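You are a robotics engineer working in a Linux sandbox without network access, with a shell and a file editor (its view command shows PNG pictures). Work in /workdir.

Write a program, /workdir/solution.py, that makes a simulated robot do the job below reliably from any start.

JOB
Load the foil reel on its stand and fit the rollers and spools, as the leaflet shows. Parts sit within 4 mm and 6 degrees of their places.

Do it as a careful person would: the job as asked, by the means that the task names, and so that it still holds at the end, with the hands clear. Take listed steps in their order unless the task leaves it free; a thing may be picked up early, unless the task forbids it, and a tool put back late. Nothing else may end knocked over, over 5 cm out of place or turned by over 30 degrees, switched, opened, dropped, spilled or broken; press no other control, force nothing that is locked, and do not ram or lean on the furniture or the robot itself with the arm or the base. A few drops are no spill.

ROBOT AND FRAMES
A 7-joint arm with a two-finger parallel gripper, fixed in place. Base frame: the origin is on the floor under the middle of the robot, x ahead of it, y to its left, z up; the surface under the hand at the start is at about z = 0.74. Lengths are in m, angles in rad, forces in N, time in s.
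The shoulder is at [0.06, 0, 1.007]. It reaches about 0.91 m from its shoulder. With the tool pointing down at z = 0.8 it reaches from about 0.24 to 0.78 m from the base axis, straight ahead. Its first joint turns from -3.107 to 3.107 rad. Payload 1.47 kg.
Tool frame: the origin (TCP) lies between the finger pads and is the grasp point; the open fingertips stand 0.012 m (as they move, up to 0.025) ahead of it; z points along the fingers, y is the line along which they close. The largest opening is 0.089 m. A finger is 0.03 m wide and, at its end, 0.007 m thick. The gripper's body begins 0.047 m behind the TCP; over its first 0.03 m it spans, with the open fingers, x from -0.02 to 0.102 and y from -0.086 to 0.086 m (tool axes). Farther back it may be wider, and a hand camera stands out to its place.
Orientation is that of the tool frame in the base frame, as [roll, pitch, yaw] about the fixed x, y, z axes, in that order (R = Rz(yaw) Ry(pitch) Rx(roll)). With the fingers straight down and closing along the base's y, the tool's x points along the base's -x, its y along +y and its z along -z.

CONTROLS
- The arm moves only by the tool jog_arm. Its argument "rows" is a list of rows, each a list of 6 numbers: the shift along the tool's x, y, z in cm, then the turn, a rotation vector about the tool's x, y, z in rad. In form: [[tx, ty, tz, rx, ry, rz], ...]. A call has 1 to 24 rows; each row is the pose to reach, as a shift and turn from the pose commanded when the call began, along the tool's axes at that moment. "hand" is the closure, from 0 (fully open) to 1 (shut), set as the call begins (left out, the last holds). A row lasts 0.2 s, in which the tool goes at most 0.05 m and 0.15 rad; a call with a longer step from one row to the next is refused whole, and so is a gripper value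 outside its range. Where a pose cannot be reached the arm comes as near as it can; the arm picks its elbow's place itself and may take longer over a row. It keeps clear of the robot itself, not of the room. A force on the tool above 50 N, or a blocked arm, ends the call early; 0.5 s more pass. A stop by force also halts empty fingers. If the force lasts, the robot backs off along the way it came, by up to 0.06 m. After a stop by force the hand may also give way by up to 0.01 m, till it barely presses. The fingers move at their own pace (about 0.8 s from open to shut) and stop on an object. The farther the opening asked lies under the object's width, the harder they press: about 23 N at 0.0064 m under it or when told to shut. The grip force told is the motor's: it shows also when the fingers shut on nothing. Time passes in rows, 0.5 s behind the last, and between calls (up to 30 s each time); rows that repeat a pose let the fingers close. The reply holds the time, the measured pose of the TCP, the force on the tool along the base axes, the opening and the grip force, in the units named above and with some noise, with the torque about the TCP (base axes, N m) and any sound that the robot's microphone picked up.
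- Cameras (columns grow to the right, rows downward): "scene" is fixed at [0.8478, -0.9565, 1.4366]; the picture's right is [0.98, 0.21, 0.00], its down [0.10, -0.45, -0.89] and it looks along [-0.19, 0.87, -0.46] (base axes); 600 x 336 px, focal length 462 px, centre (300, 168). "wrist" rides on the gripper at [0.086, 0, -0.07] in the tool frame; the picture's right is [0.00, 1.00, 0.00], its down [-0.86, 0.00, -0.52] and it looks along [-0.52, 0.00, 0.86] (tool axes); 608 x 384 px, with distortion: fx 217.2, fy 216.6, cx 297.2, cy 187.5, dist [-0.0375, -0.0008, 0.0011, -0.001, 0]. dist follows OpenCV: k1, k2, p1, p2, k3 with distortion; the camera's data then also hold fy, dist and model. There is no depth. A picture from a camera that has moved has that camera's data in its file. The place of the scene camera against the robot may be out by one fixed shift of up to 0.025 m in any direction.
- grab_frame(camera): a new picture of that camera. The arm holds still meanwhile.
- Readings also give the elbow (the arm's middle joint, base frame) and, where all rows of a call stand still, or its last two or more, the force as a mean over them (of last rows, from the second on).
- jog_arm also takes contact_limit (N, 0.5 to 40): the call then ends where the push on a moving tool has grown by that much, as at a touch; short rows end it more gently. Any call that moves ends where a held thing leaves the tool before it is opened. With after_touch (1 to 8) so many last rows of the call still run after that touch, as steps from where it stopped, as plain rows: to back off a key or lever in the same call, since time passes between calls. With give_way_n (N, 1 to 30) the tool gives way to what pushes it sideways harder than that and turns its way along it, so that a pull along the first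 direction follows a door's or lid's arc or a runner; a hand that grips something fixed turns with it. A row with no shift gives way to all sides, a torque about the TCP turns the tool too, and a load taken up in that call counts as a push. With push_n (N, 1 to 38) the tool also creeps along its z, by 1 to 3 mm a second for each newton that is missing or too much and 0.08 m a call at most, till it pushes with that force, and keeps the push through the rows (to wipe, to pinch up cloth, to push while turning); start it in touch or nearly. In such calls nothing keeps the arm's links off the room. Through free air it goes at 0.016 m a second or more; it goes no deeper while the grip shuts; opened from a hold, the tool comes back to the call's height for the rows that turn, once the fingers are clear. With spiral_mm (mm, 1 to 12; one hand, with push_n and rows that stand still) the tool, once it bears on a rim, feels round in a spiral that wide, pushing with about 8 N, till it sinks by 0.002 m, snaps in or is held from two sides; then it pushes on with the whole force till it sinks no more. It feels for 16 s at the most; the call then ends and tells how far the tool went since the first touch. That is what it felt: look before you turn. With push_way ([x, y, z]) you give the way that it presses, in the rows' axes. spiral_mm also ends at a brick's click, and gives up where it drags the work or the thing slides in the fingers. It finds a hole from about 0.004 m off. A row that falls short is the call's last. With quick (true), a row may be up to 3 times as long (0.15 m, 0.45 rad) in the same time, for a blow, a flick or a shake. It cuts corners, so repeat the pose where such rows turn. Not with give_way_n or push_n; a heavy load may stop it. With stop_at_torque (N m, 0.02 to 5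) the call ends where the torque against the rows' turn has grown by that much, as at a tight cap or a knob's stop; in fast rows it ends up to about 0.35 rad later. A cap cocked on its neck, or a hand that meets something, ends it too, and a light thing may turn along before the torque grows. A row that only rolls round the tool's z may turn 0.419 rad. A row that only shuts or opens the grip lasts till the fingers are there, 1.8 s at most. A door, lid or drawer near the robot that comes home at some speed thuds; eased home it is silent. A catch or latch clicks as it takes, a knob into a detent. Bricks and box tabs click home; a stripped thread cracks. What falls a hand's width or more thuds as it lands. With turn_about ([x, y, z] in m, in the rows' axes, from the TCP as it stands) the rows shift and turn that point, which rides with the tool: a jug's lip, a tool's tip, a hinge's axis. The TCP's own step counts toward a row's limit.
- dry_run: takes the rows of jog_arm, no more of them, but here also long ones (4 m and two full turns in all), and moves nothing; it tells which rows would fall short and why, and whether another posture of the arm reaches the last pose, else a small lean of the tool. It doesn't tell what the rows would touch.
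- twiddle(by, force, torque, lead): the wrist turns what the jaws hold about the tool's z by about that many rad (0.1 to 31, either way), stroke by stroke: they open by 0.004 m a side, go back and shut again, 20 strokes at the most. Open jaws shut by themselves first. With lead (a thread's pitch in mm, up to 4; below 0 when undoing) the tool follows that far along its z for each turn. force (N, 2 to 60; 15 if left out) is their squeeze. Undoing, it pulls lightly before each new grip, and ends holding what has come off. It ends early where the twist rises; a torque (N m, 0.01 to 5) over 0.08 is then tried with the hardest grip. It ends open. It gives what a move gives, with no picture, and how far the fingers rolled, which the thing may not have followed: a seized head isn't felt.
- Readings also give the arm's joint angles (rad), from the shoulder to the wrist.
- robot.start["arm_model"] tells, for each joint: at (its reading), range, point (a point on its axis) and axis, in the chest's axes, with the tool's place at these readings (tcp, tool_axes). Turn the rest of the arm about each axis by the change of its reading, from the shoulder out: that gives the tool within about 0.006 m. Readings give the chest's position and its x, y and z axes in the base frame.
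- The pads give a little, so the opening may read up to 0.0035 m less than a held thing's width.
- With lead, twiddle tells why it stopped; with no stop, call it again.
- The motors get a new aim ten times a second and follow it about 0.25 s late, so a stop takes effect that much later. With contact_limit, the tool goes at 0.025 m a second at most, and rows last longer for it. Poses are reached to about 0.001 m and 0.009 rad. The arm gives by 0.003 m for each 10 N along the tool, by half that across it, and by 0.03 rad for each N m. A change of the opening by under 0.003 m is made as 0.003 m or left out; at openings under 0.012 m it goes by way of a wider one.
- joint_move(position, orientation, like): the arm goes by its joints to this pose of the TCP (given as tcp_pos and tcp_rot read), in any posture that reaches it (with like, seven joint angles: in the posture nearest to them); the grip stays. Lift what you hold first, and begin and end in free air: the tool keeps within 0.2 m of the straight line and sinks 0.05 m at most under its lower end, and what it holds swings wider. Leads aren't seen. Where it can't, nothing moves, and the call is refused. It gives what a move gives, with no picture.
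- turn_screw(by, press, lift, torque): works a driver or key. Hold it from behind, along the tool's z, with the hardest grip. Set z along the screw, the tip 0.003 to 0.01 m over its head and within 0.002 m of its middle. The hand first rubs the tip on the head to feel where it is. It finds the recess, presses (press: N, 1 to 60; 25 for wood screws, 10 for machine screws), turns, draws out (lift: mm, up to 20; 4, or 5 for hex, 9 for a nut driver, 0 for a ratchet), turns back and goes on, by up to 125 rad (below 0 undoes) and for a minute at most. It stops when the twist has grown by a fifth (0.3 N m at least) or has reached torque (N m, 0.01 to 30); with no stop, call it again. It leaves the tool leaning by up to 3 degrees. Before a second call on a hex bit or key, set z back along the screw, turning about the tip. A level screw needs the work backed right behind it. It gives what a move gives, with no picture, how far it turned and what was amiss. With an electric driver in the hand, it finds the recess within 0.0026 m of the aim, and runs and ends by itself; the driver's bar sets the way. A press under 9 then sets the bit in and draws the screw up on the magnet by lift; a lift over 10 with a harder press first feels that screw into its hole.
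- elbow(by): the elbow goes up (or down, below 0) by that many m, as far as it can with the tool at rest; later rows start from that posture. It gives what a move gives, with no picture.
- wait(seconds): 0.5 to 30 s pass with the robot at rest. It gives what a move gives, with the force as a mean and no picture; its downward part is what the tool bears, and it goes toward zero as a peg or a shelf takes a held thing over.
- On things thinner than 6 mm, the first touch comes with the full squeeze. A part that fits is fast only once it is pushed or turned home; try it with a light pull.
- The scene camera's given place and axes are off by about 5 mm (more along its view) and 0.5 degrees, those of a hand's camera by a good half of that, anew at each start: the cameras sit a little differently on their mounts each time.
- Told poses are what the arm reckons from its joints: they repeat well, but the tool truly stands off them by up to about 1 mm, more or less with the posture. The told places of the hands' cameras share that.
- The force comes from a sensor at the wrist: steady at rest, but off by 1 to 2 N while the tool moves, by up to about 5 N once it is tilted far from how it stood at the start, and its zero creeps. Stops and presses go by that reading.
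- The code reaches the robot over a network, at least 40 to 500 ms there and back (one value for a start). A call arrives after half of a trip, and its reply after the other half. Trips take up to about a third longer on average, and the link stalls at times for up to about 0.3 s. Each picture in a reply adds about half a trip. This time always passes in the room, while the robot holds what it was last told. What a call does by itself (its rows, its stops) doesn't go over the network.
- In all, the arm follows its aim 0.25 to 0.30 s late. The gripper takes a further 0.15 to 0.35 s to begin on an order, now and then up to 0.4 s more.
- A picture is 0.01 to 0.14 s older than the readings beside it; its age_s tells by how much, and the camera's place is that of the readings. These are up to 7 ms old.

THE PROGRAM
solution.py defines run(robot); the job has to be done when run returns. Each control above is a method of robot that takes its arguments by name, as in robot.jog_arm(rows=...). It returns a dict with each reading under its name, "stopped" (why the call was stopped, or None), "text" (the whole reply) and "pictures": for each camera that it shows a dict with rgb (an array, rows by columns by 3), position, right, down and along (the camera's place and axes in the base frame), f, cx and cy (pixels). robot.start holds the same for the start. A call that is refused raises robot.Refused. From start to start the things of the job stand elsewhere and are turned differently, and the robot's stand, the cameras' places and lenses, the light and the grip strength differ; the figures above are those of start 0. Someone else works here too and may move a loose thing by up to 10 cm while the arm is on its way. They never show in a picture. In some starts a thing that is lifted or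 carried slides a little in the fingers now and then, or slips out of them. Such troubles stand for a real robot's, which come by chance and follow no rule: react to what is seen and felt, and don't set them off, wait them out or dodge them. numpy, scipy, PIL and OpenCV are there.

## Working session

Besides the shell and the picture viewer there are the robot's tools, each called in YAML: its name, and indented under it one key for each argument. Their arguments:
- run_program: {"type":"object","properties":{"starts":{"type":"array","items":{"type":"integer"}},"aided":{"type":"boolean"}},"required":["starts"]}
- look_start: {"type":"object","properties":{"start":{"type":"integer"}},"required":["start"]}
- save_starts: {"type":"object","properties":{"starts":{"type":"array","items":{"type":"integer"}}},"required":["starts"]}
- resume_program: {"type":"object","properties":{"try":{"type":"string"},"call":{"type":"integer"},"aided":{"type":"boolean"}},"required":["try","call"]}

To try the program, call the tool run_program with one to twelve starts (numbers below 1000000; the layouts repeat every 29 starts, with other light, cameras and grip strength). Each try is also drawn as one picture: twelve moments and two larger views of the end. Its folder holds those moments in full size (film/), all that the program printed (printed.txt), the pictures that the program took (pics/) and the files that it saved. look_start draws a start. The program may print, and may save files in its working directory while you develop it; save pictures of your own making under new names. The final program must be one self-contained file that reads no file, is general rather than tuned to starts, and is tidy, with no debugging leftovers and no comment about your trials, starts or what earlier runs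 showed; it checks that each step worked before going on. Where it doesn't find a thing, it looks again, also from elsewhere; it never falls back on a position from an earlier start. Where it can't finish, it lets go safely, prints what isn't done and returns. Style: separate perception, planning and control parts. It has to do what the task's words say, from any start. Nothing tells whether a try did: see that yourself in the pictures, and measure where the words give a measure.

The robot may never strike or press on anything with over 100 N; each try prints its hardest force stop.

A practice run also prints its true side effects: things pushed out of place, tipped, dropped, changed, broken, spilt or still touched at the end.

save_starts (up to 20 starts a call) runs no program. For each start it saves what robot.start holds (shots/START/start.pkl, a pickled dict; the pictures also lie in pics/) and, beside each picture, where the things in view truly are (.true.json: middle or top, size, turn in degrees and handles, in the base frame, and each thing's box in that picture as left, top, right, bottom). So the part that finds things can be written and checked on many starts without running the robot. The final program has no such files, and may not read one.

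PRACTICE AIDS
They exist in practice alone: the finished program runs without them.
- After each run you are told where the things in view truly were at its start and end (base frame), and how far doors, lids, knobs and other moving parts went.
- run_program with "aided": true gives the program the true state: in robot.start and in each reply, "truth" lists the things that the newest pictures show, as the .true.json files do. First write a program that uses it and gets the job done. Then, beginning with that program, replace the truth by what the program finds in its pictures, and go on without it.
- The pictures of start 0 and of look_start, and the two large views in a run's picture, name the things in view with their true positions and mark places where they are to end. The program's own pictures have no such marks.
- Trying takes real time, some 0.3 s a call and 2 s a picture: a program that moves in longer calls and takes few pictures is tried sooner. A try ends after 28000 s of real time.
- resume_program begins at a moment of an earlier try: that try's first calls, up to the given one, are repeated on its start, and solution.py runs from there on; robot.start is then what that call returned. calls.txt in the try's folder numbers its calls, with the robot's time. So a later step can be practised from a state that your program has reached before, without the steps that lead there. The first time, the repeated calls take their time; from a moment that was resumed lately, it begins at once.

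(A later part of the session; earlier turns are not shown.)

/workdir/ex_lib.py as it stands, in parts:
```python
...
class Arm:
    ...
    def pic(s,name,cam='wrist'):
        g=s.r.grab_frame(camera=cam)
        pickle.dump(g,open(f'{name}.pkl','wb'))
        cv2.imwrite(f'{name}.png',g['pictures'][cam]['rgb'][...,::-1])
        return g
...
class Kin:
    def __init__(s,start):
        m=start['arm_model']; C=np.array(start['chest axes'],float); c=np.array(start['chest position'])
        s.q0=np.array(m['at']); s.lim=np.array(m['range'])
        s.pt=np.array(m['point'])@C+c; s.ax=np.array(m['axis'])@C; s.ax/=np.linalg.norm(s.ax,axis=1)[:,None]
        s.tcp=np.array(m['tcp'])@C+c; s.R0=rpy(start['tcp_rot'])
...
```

View /workdir/v/a.png

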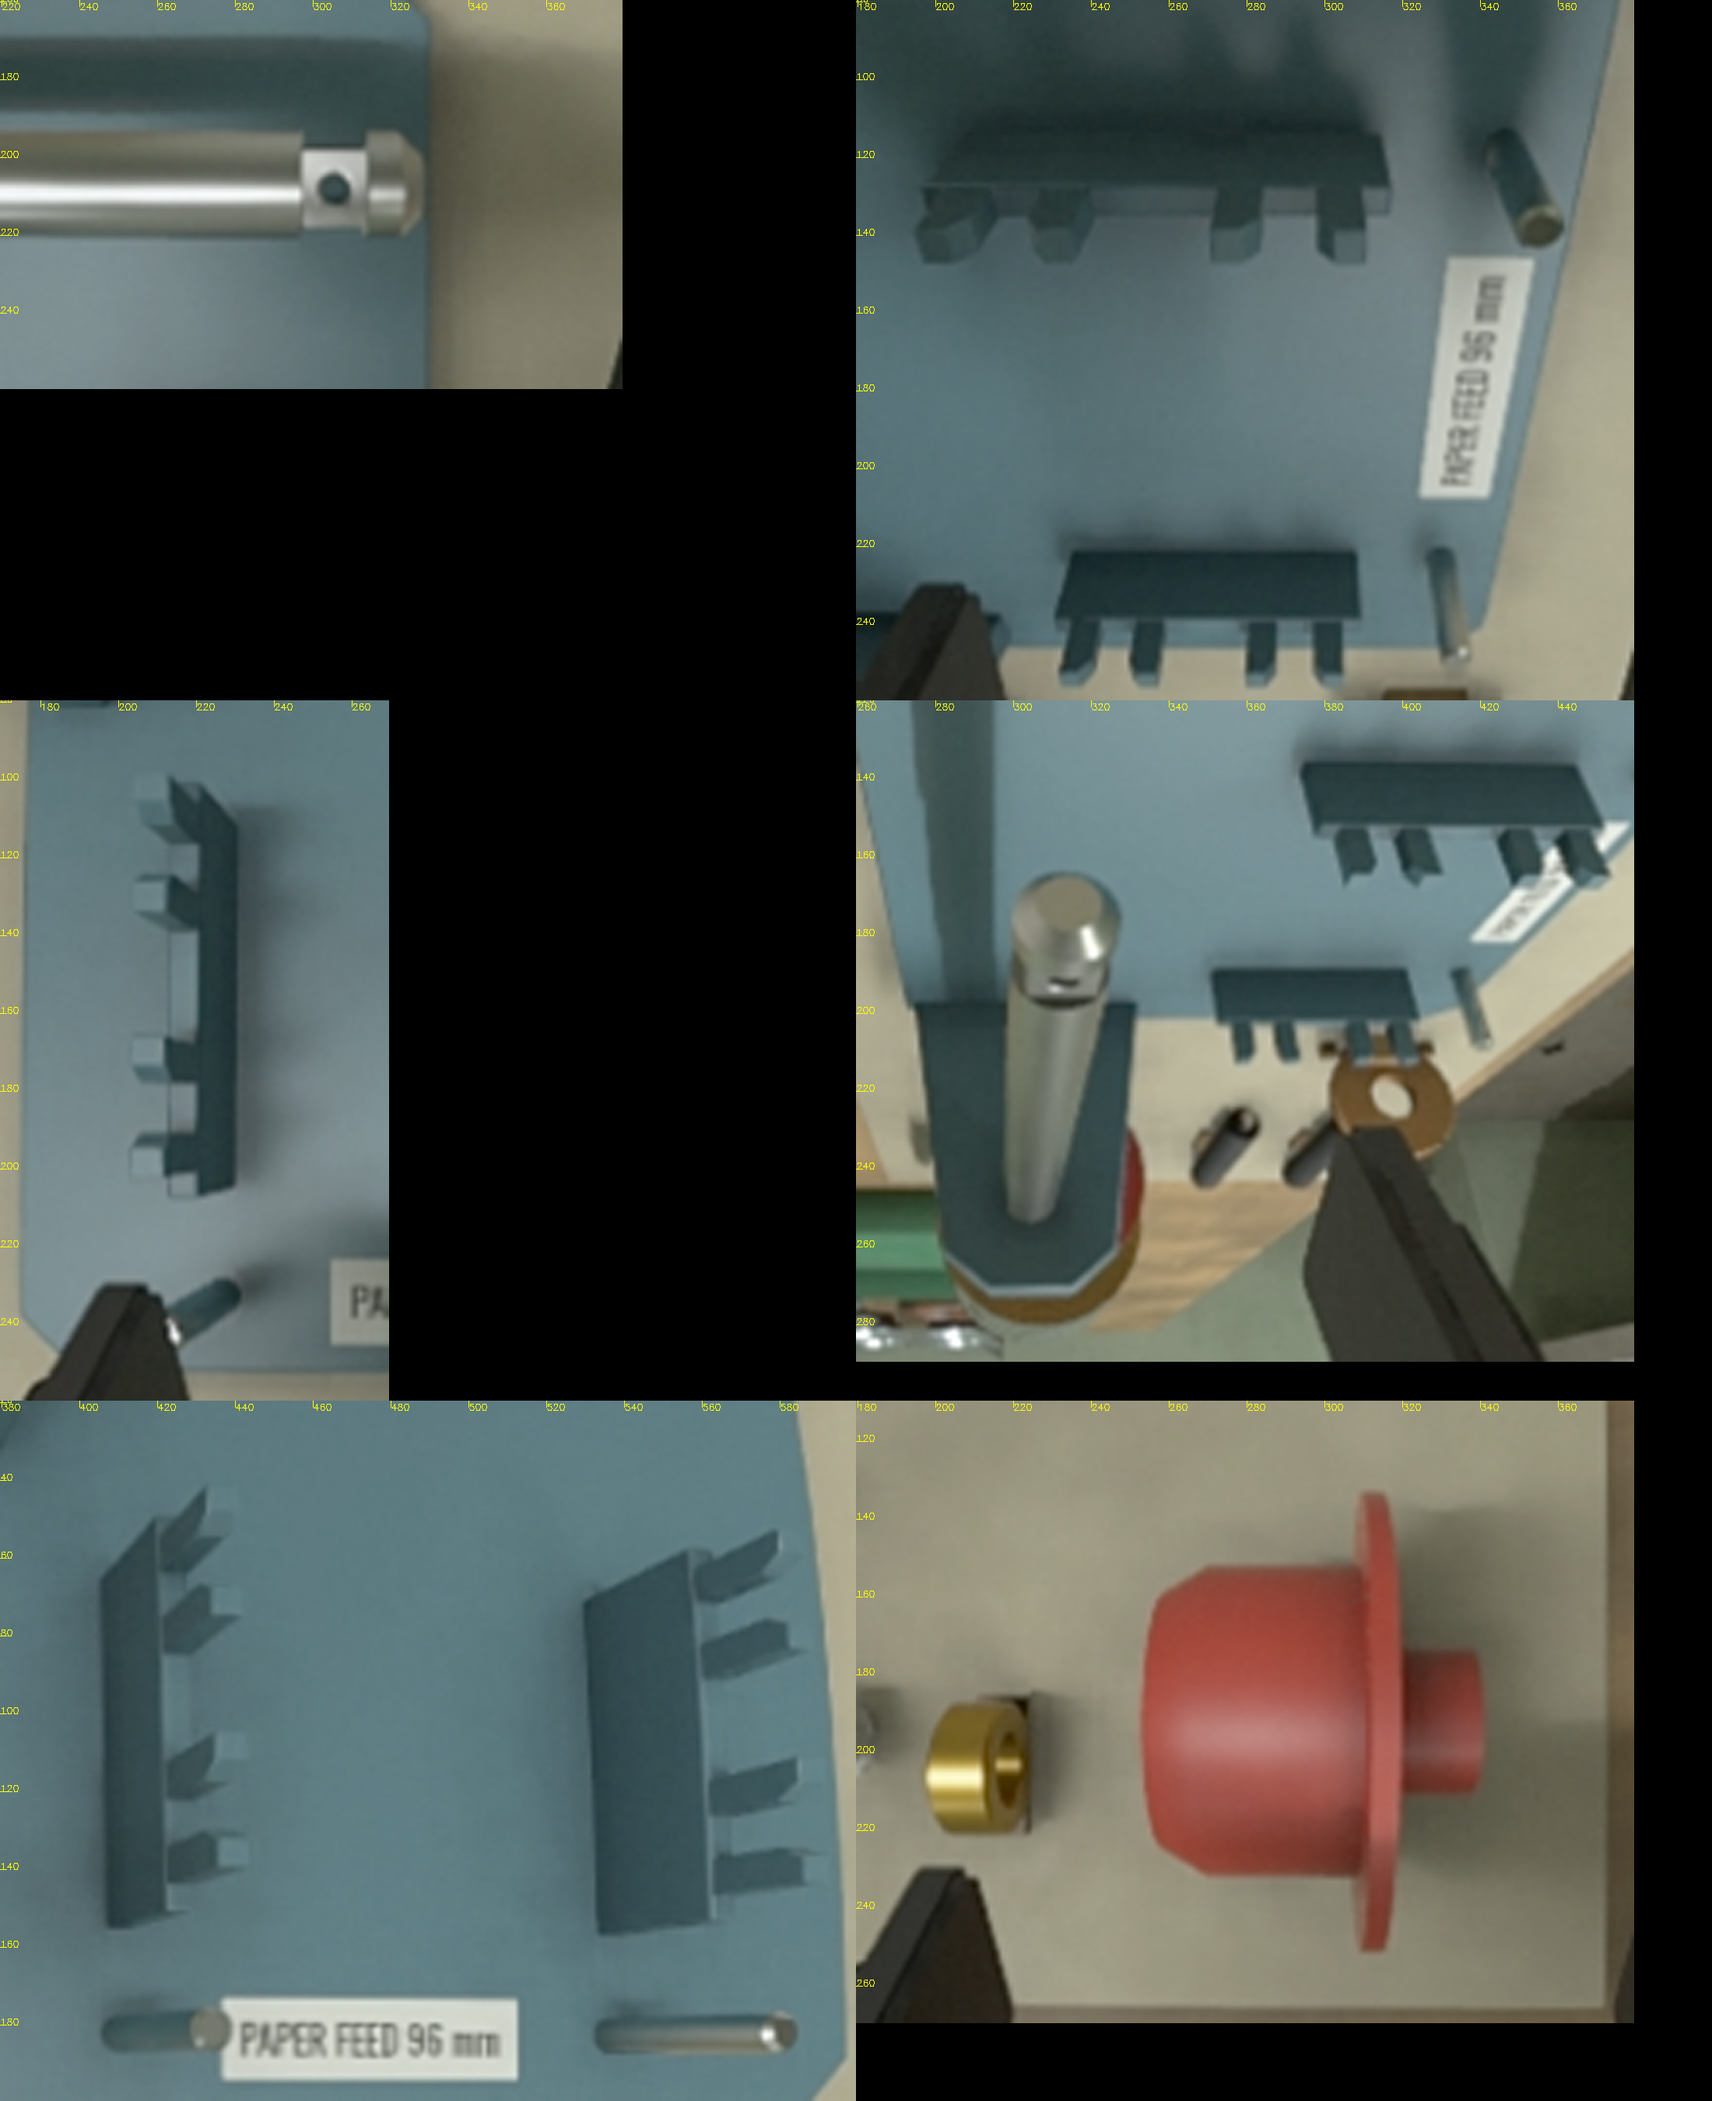

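View /workdir/v/b.png

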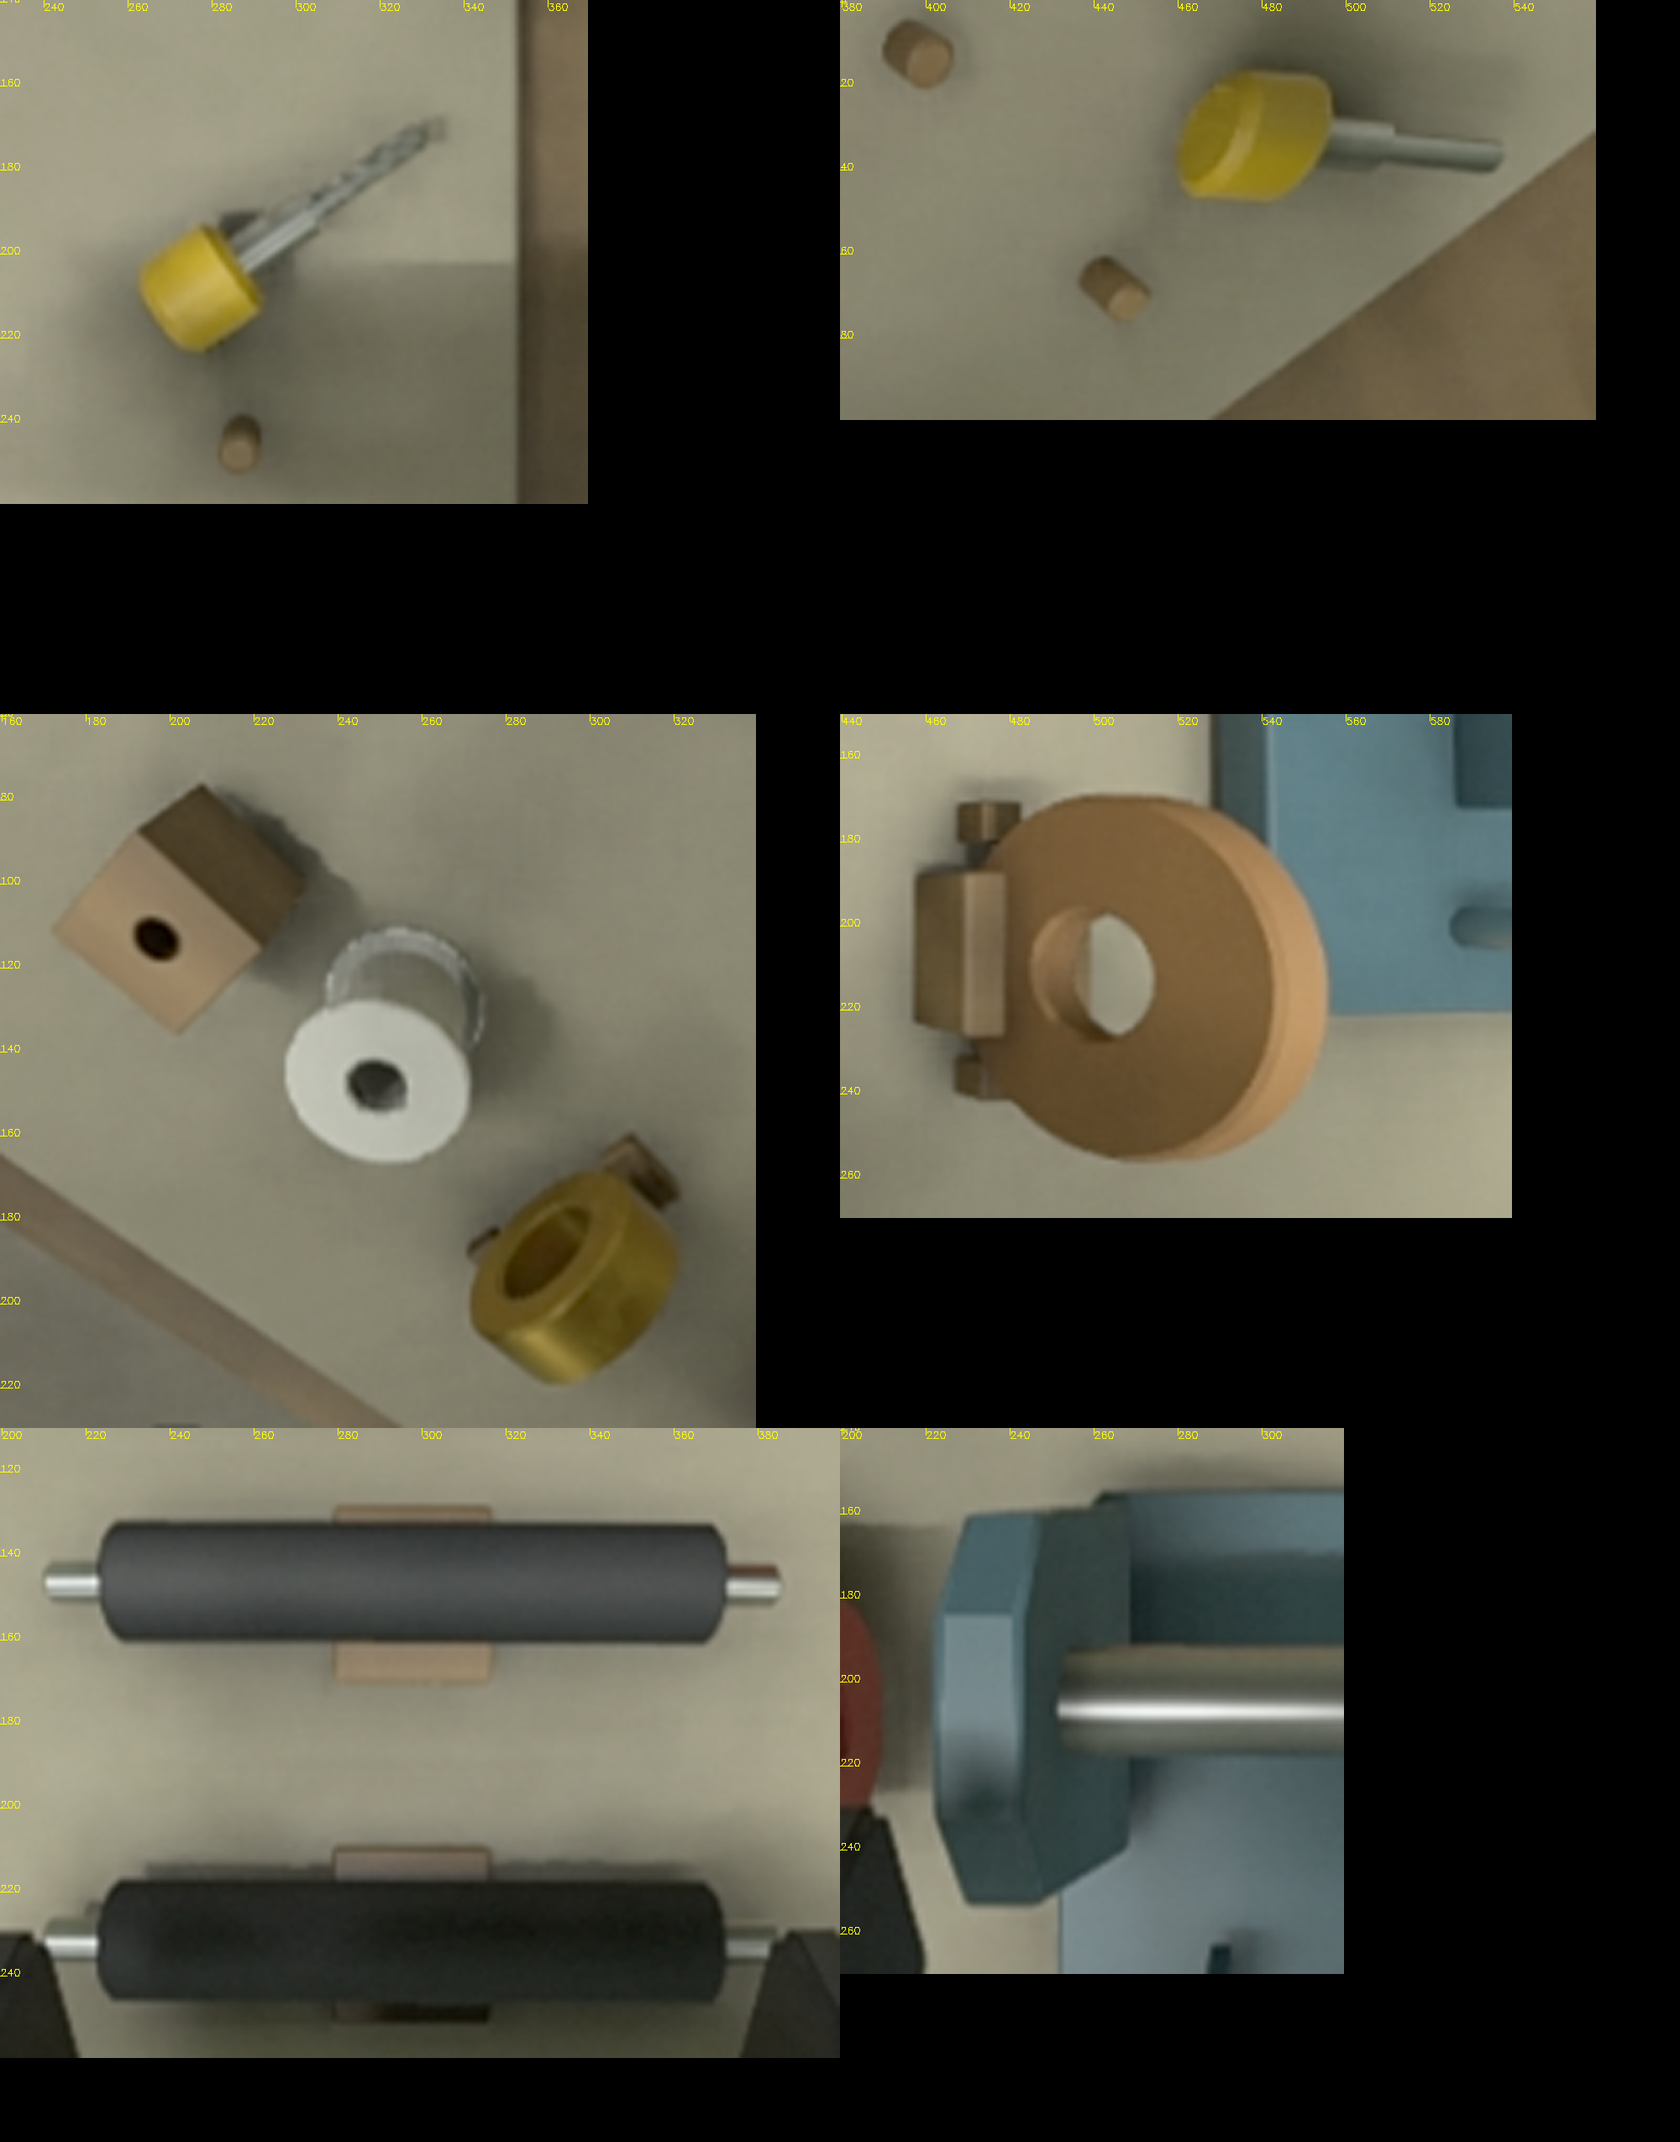

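```bash
cd /workdir; mkdir -p src; cat > src/a_geometry.py <<'E'
"""Loads the foil reel on its stand and fits the rollers and spools.

Lengths are in mm and poses are 4 x 4 matrices, except where the robot is called.
The board frame has x along the shaft (towards its free end), y from the spool
posts towards the shaft and z up; its origin lies under the middle of the board.
"""
import itertools

import cv2
import numpy as np
from scipy.spatial.transform import Rotation

# =============================================================================
# Geometry
# =============================================================================

X, Y, Z = np.eye(3)
rad = np.radians


def unit(v):
    v = np.asarray(v, float)
    return v / np.maximum(np.linalg.norm(v, axis=-1, keepdims=True), 1e-12)


def pose(rotation=None, position=(0, 0, 0)):
    T = np.eye(4)
    if rotation is not None:
        T[:3, :3] = rotation
    T[:3, 3] = position
    return T


def shift(*offset):
    return pose(None, np.ravel(offset))


def turn(vector):
    return pose(cv2.Rodrigues(np.asarray(vector, float))[0])


def turn_vector(T):
    return Rotation.from_matrix(T[:3, :3]).as_rotvec()


def invert(T):
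    return pose(T[:3, :3].T, -T[:3, :3].T @ T[:3, 3])


def apply(T, points):
    return np.asarray(points, float) @ T[:3, :3].T + T[:3, 3]


def nudge(six):
    """The pose made of a shift (first three) and a rotation vector (last three)."""
    return shift(six[:3]) @ turn(six[3:])


def frame(position, z, x=None):
    """A pose with the given z axis whose x axis is as near to x as can be."""
    z = unit(z)
    if x is None or abs(unit(x) @ z) > 0.999:
        x = np.eye(3)[np.argmin(np.abs(z))]
    y = unit(np.cross(z, x))
    return pose(np.column_stack([np.cross(y, z), y, z]), position)


def angle_between(a, b):
    return float(np.arccos(np.clip(unit(a) @ unit(b), -1, 1)))


def between(A, B, share):
    T = A @ turn(share * turn_vector(invert(A) @ B))
    T[:3, 3] = A[:3, 3] + share * (B[:3, 3] - A[:3, 3])
    return T


def segment_samples(a, b, spacing):
    count = max(1, int(round(np.linalg.norm(b - a) / spacing)))
    share = (np.arange(count)[:, None] + 0.5) / count
    return a + share * (b - a), np.tile(unit(b - a), (count, 1))


class Lathe:
    """A solid of revolution about its z axis, from a list of (z, radius)."""

    def __init__(self, profile, bore=0.0, at=None):
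        self.profile = np.array(profile, float)
        self.bore = bore
        self.at = np.eye(4) if at is None else at
        self.back = invert(self.at)
        self.bands = [(z0, r0, z1, r1) for (z0, r0), (z1, r1)
                      in zip(self.profile, self.profile[1:]) if z1 > z0]
        low, high = self.profile[[0, -1], 0]
        self.middle = apply(self.at, [0, 0, (low + high) / 2])
        self.reach = np.hypot((high - low) / 2, self.profile[:, 1].max())

    def edges(self, eye, spacing):
        """Points and tangents along the rims and along the outline seen from eye."""
        eye = apply(self.back, eye)
        rims = list(self.profile)
        if self.bore:
            rims += [(self.profile[0, 0], self.bore), (self.profile[-1, 0], self.bore)]
        pieces = []
        for z, r in rims:
            a = np.linspace(0, 2 * np.pi, max(12, int(2 * np.pi * r / spacing)), endpoint=False)
            ring = np.column_stack([np.cos(a), np.sin(a), 0 * a])
            pieces.append((r * ring + z * Z, np.cross(Z, ring)))
        for z0, r0, z1, r1 in self.bands:
            cosine = (r0 + (r1 - r0) * (eye[2] - z0) / (z1 - z0)) / max(np.hypot(*eye[:2]), 1e-6)
            if abs(cosine) < 1 and z1 - z0 > 2:
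                for a in np.arctan2(eye[1], eye[0]) + np.arccos(cosine) * np.array([-1, 1]):
                    out = np.array([np.cos(a), np.sin(a), 0])
                    pieces.append(segment_samples(r0 * out + z0 * Z, r1 * out + z1 * Z, spacing))
        points, tangents = (np.vstack(part) for part in zip(*pieces))
        return apply(self.at, points), tangents @ self.at[:3, :3].T

    def hides(self, eye, points, skin=0.2):
        start = apply(self.back, points)
        way = apply(self.back, eye) - start
        rise = np.where(np.abs(way[:, 2]) < 1e-9, 1e-9, way[:, 2])
        hidden = np.zeros(len(start), bool)
        for z0, r0, z1, r1 in self.bands:
            slope = (r1 - r0) / (z1 - z0)
            t0, t1 = (z0 + skin / 4 - start[:, 2]) / rise, (z1 - skin / 4 - start[:, 2]) / rise
            enter, leave = np.maximum(np.minimum(t0, t1), 0), np.minimum(np.maximum(t0, t1), 1)
            r, dr = r0 - skin + slope * (start[:, 2] - z0), slope * rise
            a = way[:, 0] ** 2 + way[:, 1] ** 2 - dr ** 2
            b = start[:, 0] * way[:, 0] + start[:, 1] * way[:, 1] - r * dr
            c = start[:, 0] ** 2 + start[:, 1] ** 2 - r ** 2
            for t in (enter, leave, np.clip(-b / np.maximum(a, 1e-9), enter, leave)):
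                hidden |= (enter < leave) & (a * t * t + 2 * b * t + c < 0)
        return hidden

    def distance(self, points):
        local = apply(self.back, points)
        z, rho = local[..., 2], np.hypot(local[..., 0], local[..., 1])
        nearest = np.inf
        for z0, r0, z1, r1 in self.bands:
            across = rho - np.interp(z, [z0, z1], [r0, r1])
            if self.bore:
                across = np.maximum(across, self.bore - rho)
            along = np.maximum(z0 - z, z - z1)
            outside = np.hypot(np.maximum(across, 0), np.maximum(along, 0))
            nearest = np.minimum(nearest, outside + np.minimum(np.maximum(across, along), 0))
        return nearest

    def surface(self, spacing):
        outline = np.vstack([[self.profile[0, 0], self.bore], self.profile, [self.profile[-1, 0], self.bore]])
        points = []
        for a, b in zip(outline, outline[1:]):
            for z, r in np.linspace(a, b, int(np.linalg.norm(b - a) / spacing) + 1, endpoint=False):
                angles = np.linspace(0, 2 * np.pi, max(6, int(2 * np.pi * r / spacing)), endpoint=False)
                points.append(np.column_stack([r * np.cos(angles), r * np.sin(angles), z + 0 * angles]))
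        return apply(self.at, np.vstack(points))


class Prism:
    """A convex polygon in its xy plane, drawn out from z = low to z = high."""

    def __init__(self, polygon, low, high, at=None):
        self.polygon = np.array(polygon, float)
        self.low, self.high = low, high
        self.at = np.eye(4) if at is None else at
        self.back = invert(self.at)
        sides = np.roll(self.polygon, -1, 0) - self.polygon
        normals = unit(sides[:, ::-1] * [1, -1])
        normals *= np.sign(np.sum(normals * (self.polygon - self.polygon.mean(0)), 1))[:, None]
        self.normals = np.vstack([np.column_stack([normals, np.zeros(len(normals))]), -Z, Z])
        self.offsets = np.r_[np.sum(normals * self.polygon, 1), -low, high]
        self.floor, self.roof = (np.column_stack([self.polygon, np.full(len(normals), z)]) for z in (low, high))
        self.corners = apply(self.at, np.vstack([self.floor, self.roof]))
        self.middle = self.corners.mean(0)
        self.reach = np.linalg.norm(self.corners - self.middle, axis=1).max()

    def edges(self, eye, spacing):
        ends = list(zip(self.roof, np.roll(self.roof, -1, 0)))
        if self.high > self.low:
            ends += list(zip(self.floor, np.roll(self.floor, -1, 0))) + list(zip(self.floor, self.roof))
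        points, tangents = (np.vstack(part) for part in zip(*(segment_samples(a, b, spacing) for a, b in ends)))
        return apply(self.at, points), tangents @ self.at[:3, :3].T

    def hides(self, eye, points, skin=0.2):
        start = apply(self.back, points)
        gap = self.offsets - skin - start @ self.normals.T
        rate = (apply(self.back, eye) - start) @ self.normals.T
        t = gap / np.where(np.abs(rate) < 1e-9, 1e-9, rate)
        enter = np.where(rate < -1e-9, t, 0).max(1)
        leave = np.where(rate < -1e-9, 1, t).min(1)
        return np.maximum(enter, 0) < np.minimum(leave, 1)

    def distance(self, points):
        gaps = apply(self.back, points) @ self.normals.T - self.offsets
        across, along = gaps[..., :-2].max(-1), gaps[..., -2:].max(-1)
        return np.hypot(np.maximum(across, 0), np.maximum(along, 0)) + np.minimum(np.maximum(across, along), 0)

    def surface(self, spacing):
        def steps(a, b):
            return np.linspace(a, b, int(np.ceil(np.linalg.norm(np.subtract(b, a)) / spacing)) + 1)
        rim = np.vstack([steps(a, b)[:-1] for a, b in zip(self.polygon, np.roll(self.polygon, -1, 0))])
        low, high = self.polygon.min(0), self.polygon.max(0)
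        grid = np.array(list(itertools.product(steps(low[0], high[0]), steps(low[1], high[1]))))
        grid = grid[(grid @ self.normals[:-2, :2].T - self.offsets[:-2]).max(1) < -spacing / 3]
        layers = [(rim, z) for z in steps(self.low, self.high)] + [(grid, self.low), (grid, self.high)]
        return apply(self.at, np.vstack([np.column_stack([flat, np.full(len(flat), z)]) for flat, z in layers]))


def box(x0, x1, y0, y1, z0, z1):
    return Prism([(x0, y0), (x1, y0), (x1, y1), (x0, y1)], z0, z1)


ALONG_X = frame([0, 0, 0], X, Y)  # turns a solid's z into x, and its xy plane into the yz plane
E
cat > meas.py <<'E'
import sys,pickle,glob,os
exec(open('src/a_geometry.py').read())
from scipy.optimize import least_squares
class V:
    def __init__(s,pic,name):
        s.name=name; s.rgb=pic['rgb']; s.img=cv2.GaussianBlur(pic['rgb'].astype(np.float32),(0,0),0.6)
        u,_,vt=np.linalg.svd(np.column_stack([pic['right'],pic['down'],pic['along']]))
        s.cam=pose(u@vt,np.array(pic['position'])*1000); s.K=np.array([pic['f'],pic['fy'],pic['cx'],pic['cy']]); s.d=np.array(pic['dist'])
def proj(Pc,K,d):
    x,y=Pc[:,0]/Pc[:,2],Pc[:,1]/Pc[:,2]; r2=x*x+y*y; g=1+d[0]*r2+d[1]*r2*r2
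    return np.column_stack([K[0]*(x*g+2*d[2]*x*y+d[3]*(r2+2*x*x))+K[2],K[1]*(y*g+d[2]*(r2+2*y*y)+2*d[3]*x*y)+K[3]])
mask=np.zeros((384,608),np.uint8)
cv2.fillPoly(mask,[np.array([(192,226),(214,226),(225,268),(200,340),(395,340),(371,268),(380,226),(403,226),(440,300),(500,330),(560,384),(40,384),(100,330),(155,300)])],1)
D=dict(bx=403.5,by=304.5,byaw=-45.0, bz=752, bl=440,bw=175,
 px0=-135,px1=95,py0=-112,py1=132,pch=10,pz=760,
 sy=76,sz=845,ux0=-130,ux1=-115,uw0=45,uw1=30,uz1=863,uw2=14,uz2=881,
 sr=10,n0=60,n1=72,nw=7.5,hx=66,hr=3,t0=78,t1=82,tr=6,
 mx=-30,rd=60,rt=3,ry0=-75,ry1=5,rz=778,f0=-12,f1=-58,fg=5,fw=11,fz=790,fl=2,fz1=787,
 pd=55,py=-97,pr=4,pt=790,lx=-30,ly=-97,lw=35,lh=9,
 c1x=-215,c1y=69,c1z=806,c2x=350,c2y=-86,c2z=806,ch=16.5,cf0=-16.5,cf1=-11.5,cR=54,cb=36.5,ct=26.5,ctr=30,cbore=10.7,cl=36.5,
 kx=-186,ky=-102.5,kz=782,kr=30,kh=4,kb=10.7,
 ox=255,oy=-100,oz=771,orr=19,oh=8,ob=10.7,
 rx=-345,ry=66.5,rzz=812,rr=60,rh=48,rb=38,
 g1x=-330,g1y=-55,g2x=-330,g2y=-120,gz=763,gr=11,gh=53,ga=4,gl=66,
 s1x=179,s1y=-22,s2x=204,s2y=-93,sR=13,sb=4.5,sc=10,sf=2,sh=30,
 ix=399,iy=96,iz=761,iyaw=35,ir=9,ih=-12,i1=-27,i2=27,is_=0,ir1=3.2,ir2=2.3,
 wx=170,wy=-100,wh=11,wz=778,wb=3,e1x=340,e2x=400,ey=70,er=3.5,ez=764)
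if os.path.exists('dims.pkl'): D.update(pickle.load(open('dims.pkl','rb')))
def model(D):
    g=type('G',(),D); S={}
    ax=lambda x,y,z,s=1: frame([x,y,z],s*X,Y)
    S['board']=Prism([(-g.bl,-g.bw),(g.bl,-g.bw),(g.bl,g.bw),(-g.bl,g.bw)],g.bz,g.bz)
    c=g.pch; S['plate']=Prism([(g.px0+c,g.py0),(g.px1-c,g.py0),(g.px1,g.py0+c),(g.px1,g.py1-c),(g.px1-c,g.py1),(g.px0+c,g.py1),(g.px0,g.py1-c),(g.px0,g.py0+c)],752,g.pz)
    S['up']=Prism([(g.sy-g.uw0,g.pz),(g.sy+g.uw0,g.pz),(g.sy+g.uw1,g.uz1),(g.sy+g.uw2,g.uz2),(g.sy-g.uw2,g.uz2),(g.sy-g.uw1,g.uz1)],g.ux0,g.ux1,ALONG_X)
    S['shaft']=Lathe([(g.ux1,g.sr),(g.n0,g.sr)],0,ax(0,g.sy,g.sz))
    S['tip']=Lathe([(g.n1,g.sr),(g.t0,g.sr),(g.t1,g.tr)],0,ax(0,g.sy,g.sz))
    S['notch']=box(g.n0,g.n1,g.sy-g.nw,g.sy+g.nw,g.sz-g.nw,g.sz+g.nw)
    S['hole']=Lathe([(0,g.hr)],0,shift(g.hx,g.sy,g.sz+g.nw))
    S['label']=box(g.lx-g.lw,g.lx+g.lw,g.ly-g.lh,g.ly+g.lh,g.pz,g.pz)
    for s in(-1,1):
        x=g.mx+s*g.rd; S[f'rail{s}']=box(x-g.rt,x+g.rt,g.ry0,g.ry1,g.pz,g.rz)
        for k,f in enumerate((g.f0,g.f1)):
            for t in(-1,1): S[f'tooth{s}{k}{t}']=Prism([(f+t*g.fg,g.rz),(f+t*g.fw,g.rz),(f+t*g.fw,g.fz),(f+t*(g.fg+g.fl),g.fz),(f+t*g.fg,g.fz1)],x-g.rt,x+g.rt,ALONG_X)
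        S[f'post{s}']=Lathe([(g.pz,g.pr),(g.pt,g.pr)],0,shift(g.mx+s*g.pd,g.py,0))
    cone=[(-g.cl,g.ch),(g.cf0,g.ch),(g.cf0,g.cR),(g.cf1,g.cR),(g.cf1,g.cb),(g.ct,g.cb),(g.cl,g.ctr)]
    S['c1']=Lathe(cone,g.cbore,ax(g.c1x,g.c1y,g.c1z)); S['c2']=Lathe(cone,g.cbore,ax(g.c2x,g.c2y,g.c2z,-1))
    S['cork']=Lathe([(-g.kh,g.kr),(g.kh,g.kr)],g.kb,ax(g.kx,g.ky,g.kz))
    S['collar']=Lathe([(-g.oh,g.orr),(g.oh,g.orr)],g.ob,ax(g.ox,g.oy,g.oz))
    S['reel']=Lathe([(-g.rh,g.rr),(g.rh,g.rr)],g.rb,ax(g.rx,g.ry,g.rzz))
    for k,(x,y) in enumerate([(g.g1x,g.g1y),(g.g2x,g.g2y)]): S[f'rol{k}']=Lathe([(-g.gl,g.ga),(-g.gh,g.ga),(-g.gh,g.gr),(g.gh,g.gr),(g.gh,g.ga),(g.gl,g.ga)],0,ax(x,y,g.gz))
    for k,(x,y) in enumerate([(g.s1x,g.s1y),(g.s2x,g.s2y)]): S[f'sp{k}']=Lathe([(0,g.sR),(g.sf,g.sR),(g.sf,g.sc),(g.sh-g.sf,g.sc),(g.sh-g.sf,g.sR),(g.sh,g.sR)],g.sb,shift(x,y,752))
    S['pin']=Lathe([(g.i1,g.ir),(g.ih,g.ir),(g.ih,g.ir1),(g.is_,g.ir1),(g.is_,g.ir2),(g.i2,g.ir2)],0,frame([g.ix,g.iy,g.iz],[np.cos(rad(g.iyaw)),np.sin(rad(g.iyaw)),0],Z))
    S['block']=box(g.wx-g.wh,g.wx+g.wh,g.wy-g.wh,g.wy+g.wh,752,g.wz); S['bhole']=Lathe([(0,g.wb)],0,shift(g.wx,g.wy,g.wz))
    for k,x in enumerate((g.e1x,g.e2x)): S[f'peg{k}']=Lathe([(752,g.er),(g.ez,g.er)],0,shift(x,g.ey,0))
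    return S
def Bof(D): return shift(D['bx'],D['by'],0)@turn(Z*rad(D['byaw']))
views=[V(pickle.load(open(f,'rb'))['pictures']['wrist'],os.path.basename(f)[:-4]) for f in sorted(glob.glob('runs/005_start3/*.pkl'))]
def camof(v,cal,dv): return shift(dv)@v.cam@nudge(cal)
def samples(S,eye,sp):
    out=[];
    for n,s in S.items():
        P,T=s.edges(eye,sp*(3 if n=='board' else 1)); out.append((n,P,T))
    return out
def draw(v,S,B,cal,dv,box_,sc):
    C=invert(B)@camof(v,cal,dv); eye=C[:3,3]; x0,y0,x1,y1=box_
    im=cv2.resize((255*(v.rgb[y0:y1,x0:x1,::-1]/255.)**.7).astype(np.uint8),None,fx=sc,fy=sc,interpolation=cv2.INTER_CUBIC)
    P=np.vstack([p for n,p,t in samples(S,eye,1.5)]); ok=np.ones(len(P),bool)
    for s in S.values(): ok&=~s.hides(eye,P)
    Pc=apply(invert(C),P[ok]); Pc=Pc[(Pc[:,2]>20)&(np.hypot(Pc[:,0],Pc[:,1])<2.2*Pc[:,2])]
    for u in proj(Pc,v.K,v.d): cv2.circle(im,(int((u[0]-x0+.5)*sc),int((u[1]-y0+.5)*sc)),0 if sc<3 else 1,(0,255,0),-1)
    return im
def search(v,uv,n,w):
    k=np.arange(-w-1,w+1.01,0.5); t=n[:,::-1]*[1,-1]
    prof=0
    for a in(-1,0,1):
        g=(uv[:,None]+k[None,:,None]*n[:,None]+a*t[:,None]).astype(np.float32); prof=prof+cv2.remap(v.img,g[...,0],g[...,1],cv2.INTER_CUBIC)/3
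    dif=prof[:,2:]-prof[:,:-2]; G=np.linalg.norm(dif,axis=2); k=k[1:-1]
    pk=(G[:,1:-1]>G[:,:-2])&(G[:,1:-1]>=G[:,2:]); sc=np.where(pk,np.minimum(G[:,1:-1],25)*np.exp(-k[1:-1]**2/(2*(w*.7)**2)),0)
    i=sc.argmax(1)+1; r=np.arange(len(i)); a,b,c=G[r,i-1],G[r,i],G[r,i+1]
    off=k[i]+0.25*(a-c)/np.minimum(a-2*b+c,-1e-6)
    con=dif[r,i].sum(1)/(prof[r,i+1].sum(1)+10)
    return off,np.where(sc.max(1)>0,b,0),con
def fit(D,free,cal,dvs,ws,use=None,intr=False):
    K=np.zeros(4); bias=0
    for w in ws:
        S=model(D); B=Bof(D); rows=[];res=[];wt=[]
        Sp={}
        for f in free:
            D2=dict(D); D2[f]+=1e-4; Sp[f]=(model(D2),Bof(D2))
        npar=len(free)+6+3*len(views)+5
        for vi,v in enumerate(views):
            C=invert(B)@camof(v,cal,dvs[vi]); eye=C[:3,3]; Ci=invert(C)
            for n,s in S.items():
                if use and not any(n.startswith(u) for u in use): continue
                sp=max(1.37,np.linalg.norm(s.middle-eye)/83)*(2 if n in('board','plate') else 1)
                P,T=s.edges(eye,sp); Pc=apply(Ci,P); ok=(Pc[:,2]>20)&(np.hypot(Pc[:,0],Pc[:,1])<1.8*Pc[:,2])
                if not ok.any(): continue
                uv=proj(Pc,v.K+K,v.d); ok&=(uv[:,0]>6)&(uv[:,0]<602)&(uv[:,1]>6)&(uv[:,1]<378)
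                ok[ok]&=mask[uv[ok,1].astype(int),uv[ok,0].astype(int)]==0
                if not ok.any(): continue
                for o in S.values(): ok[ok]&=~o.hides(eye,P[ok])
                if not ok.any(): continue
                uv=uv[ok]; t=unit(proj(apply(Ci,P[ok]+0.01*T[ok]),v.K+K,v.d)-uv); nn=t[:,::-1]*[1,-1]
                off,G,con=search(v,uv,nn,w)
                J=np.zeros((len(uv),npar)); dd=lambda Pc2,KK=v.K+K: ((proj(Pc2,KK,v.d)-uv)*nn).sum(1)/1e-4
                for j,f in enumerate(free):
                    S2,B2=Sp[f]; s2=S2[n]
                    same=f not in('bx','by','byaw') and np.array_equal(s2.at,s.at) and (np.array_equal(s2.profile,s.profile) and s2.bore==s.bore if isinstance(s,Lathe) else np.array_equal(s2.corners,s.corners))
                    if same: continue
                    P2=s2.edges(eye,sp)[0]
                    if len(P2)==len(P): J[:,j]=dd(apply(Ci@invert(B)@B2,P2[ok]))
                m=len(free)
                for j in range(6): J[:,m+j]=dd(apply(invert(C@nudge(np.eye(6)[j]*1e-4)),P[ok]))
                for j in range(3): J[:,m+6+3*vi+j]=dd(apply(invert(invert(B)@shift(np.eye(3)[j]*1e-4)@B@C),P[ok]))
                for j in range(4): J[:,-5+j]=dd(Pc[ok],v.K+K+np.eye(4)[j]*1e-4)
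                J[:,-1]=con; r=off-bias*con
                rows.append(J);res.append(r);wt.append(np.clip((G-2)/10,0,1))
        J=np.vstack(rows);r=np.concatenate(res);w0=np.concatenate(wt)
        pri=np.r_[[0.05]*len(free),[0.01]*6,[4]*(3*len(views)),[1e-2 if intr else 1e6]*4,1]; x0=np.r_[np.zeros(len(free)+6),dvs.ravel(),K,0]
        x=np.zeros(npar)
        for it in range(6):
            e=r-J@x; W=w0/(1+(e/max(0.3,w/5))**2)**2
            x=np.linalg.solve(J.T@(W[:,None]*J)+np.diag(pri),J.T@(W*r)-pri*x0)
        for j,f in enumerate(free): D[f]+=x[j]
        cal=cal+x[len(free):len(free)+6]; dvs=dvs+x[len(free)+6:-5].reshape(-1,3); K=K+x[-5:-1]; bias+=x[-1]
        print(w,len(r),'med',np.median(np.abs(e[w0>.5])).round(3),'cal',cal[:3].round(2),np.degrees(cal[3:]).round(2),'K',K.round(2),'bias',round(bias,2),'dv',dvs.std(0).round(2),flush=True)
    return cal,dvs
if __name__=='__main__':
    cal=np.zeros(6); dvs=np.zeros((len(views),3))
    cal,dvs=fit(D,['bx','by','byaw','pz'],cal,dvs,[8,5,3],use=['board','plate','c1','c2','reel','cork','rol'])
    pickle.dump((cal,dvs),open('cal.pkl','wb')); print({k:round(D[k],2) for k in ['bx','by','byaw','pz']}); pickle.dump({k:D[k] for k in ['bx','by','byaw','pz']},open('dims.pkl','wb'))
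    vi={v.name:i for i,v in enumerate(views)}
    S=model(D); B=Bof(D)
    ims=[draw(views[vi[n]],S,B,cal,dvs[vi[n]],b,2) for n,b in [('st0',(100,40,520,300)),('st4',(100,40,520,300)),('c2a',(20,10,440,270)),('ck',(188,0,608,260))]]
    cv2.imwrite('v/a.png',np.vstack([np.hstack(ims[:2]),np.hstack(ims[2:])]))
E
time python3 meas.py
```

```text
8 13492 med 0.736 cal [-0.24 -1.06 -4.5 ] [0.2  0.08 0.01] K [-0. -0. -0.  0.] bias -0.04 dv [0.56 0.69 0.74]
5 13564 med 0.49 cal [-0.25 -1.23 -5.2 ] [ 0.2   0.08 -0.  ] K [-0. -0. -0. -0.] bias -0.1 dv [0.47 0.66 0.65]
3 13585 med 0.403 cal [-0.47 -1.28 -5.47] [ 0.19  0.09 -0.  ] K [ 0. -0. -0. -0.] bias -0.15 dv [0.38 0.59 0.53]
{'bx': np.float64(402.99), 'by': np.float64(305.39), 'byaw': np.float64(-45.01), 'pz': np.float64(763.93)}
real	0m4.984s
user	0m5.125s
sys	0m0.290s
```

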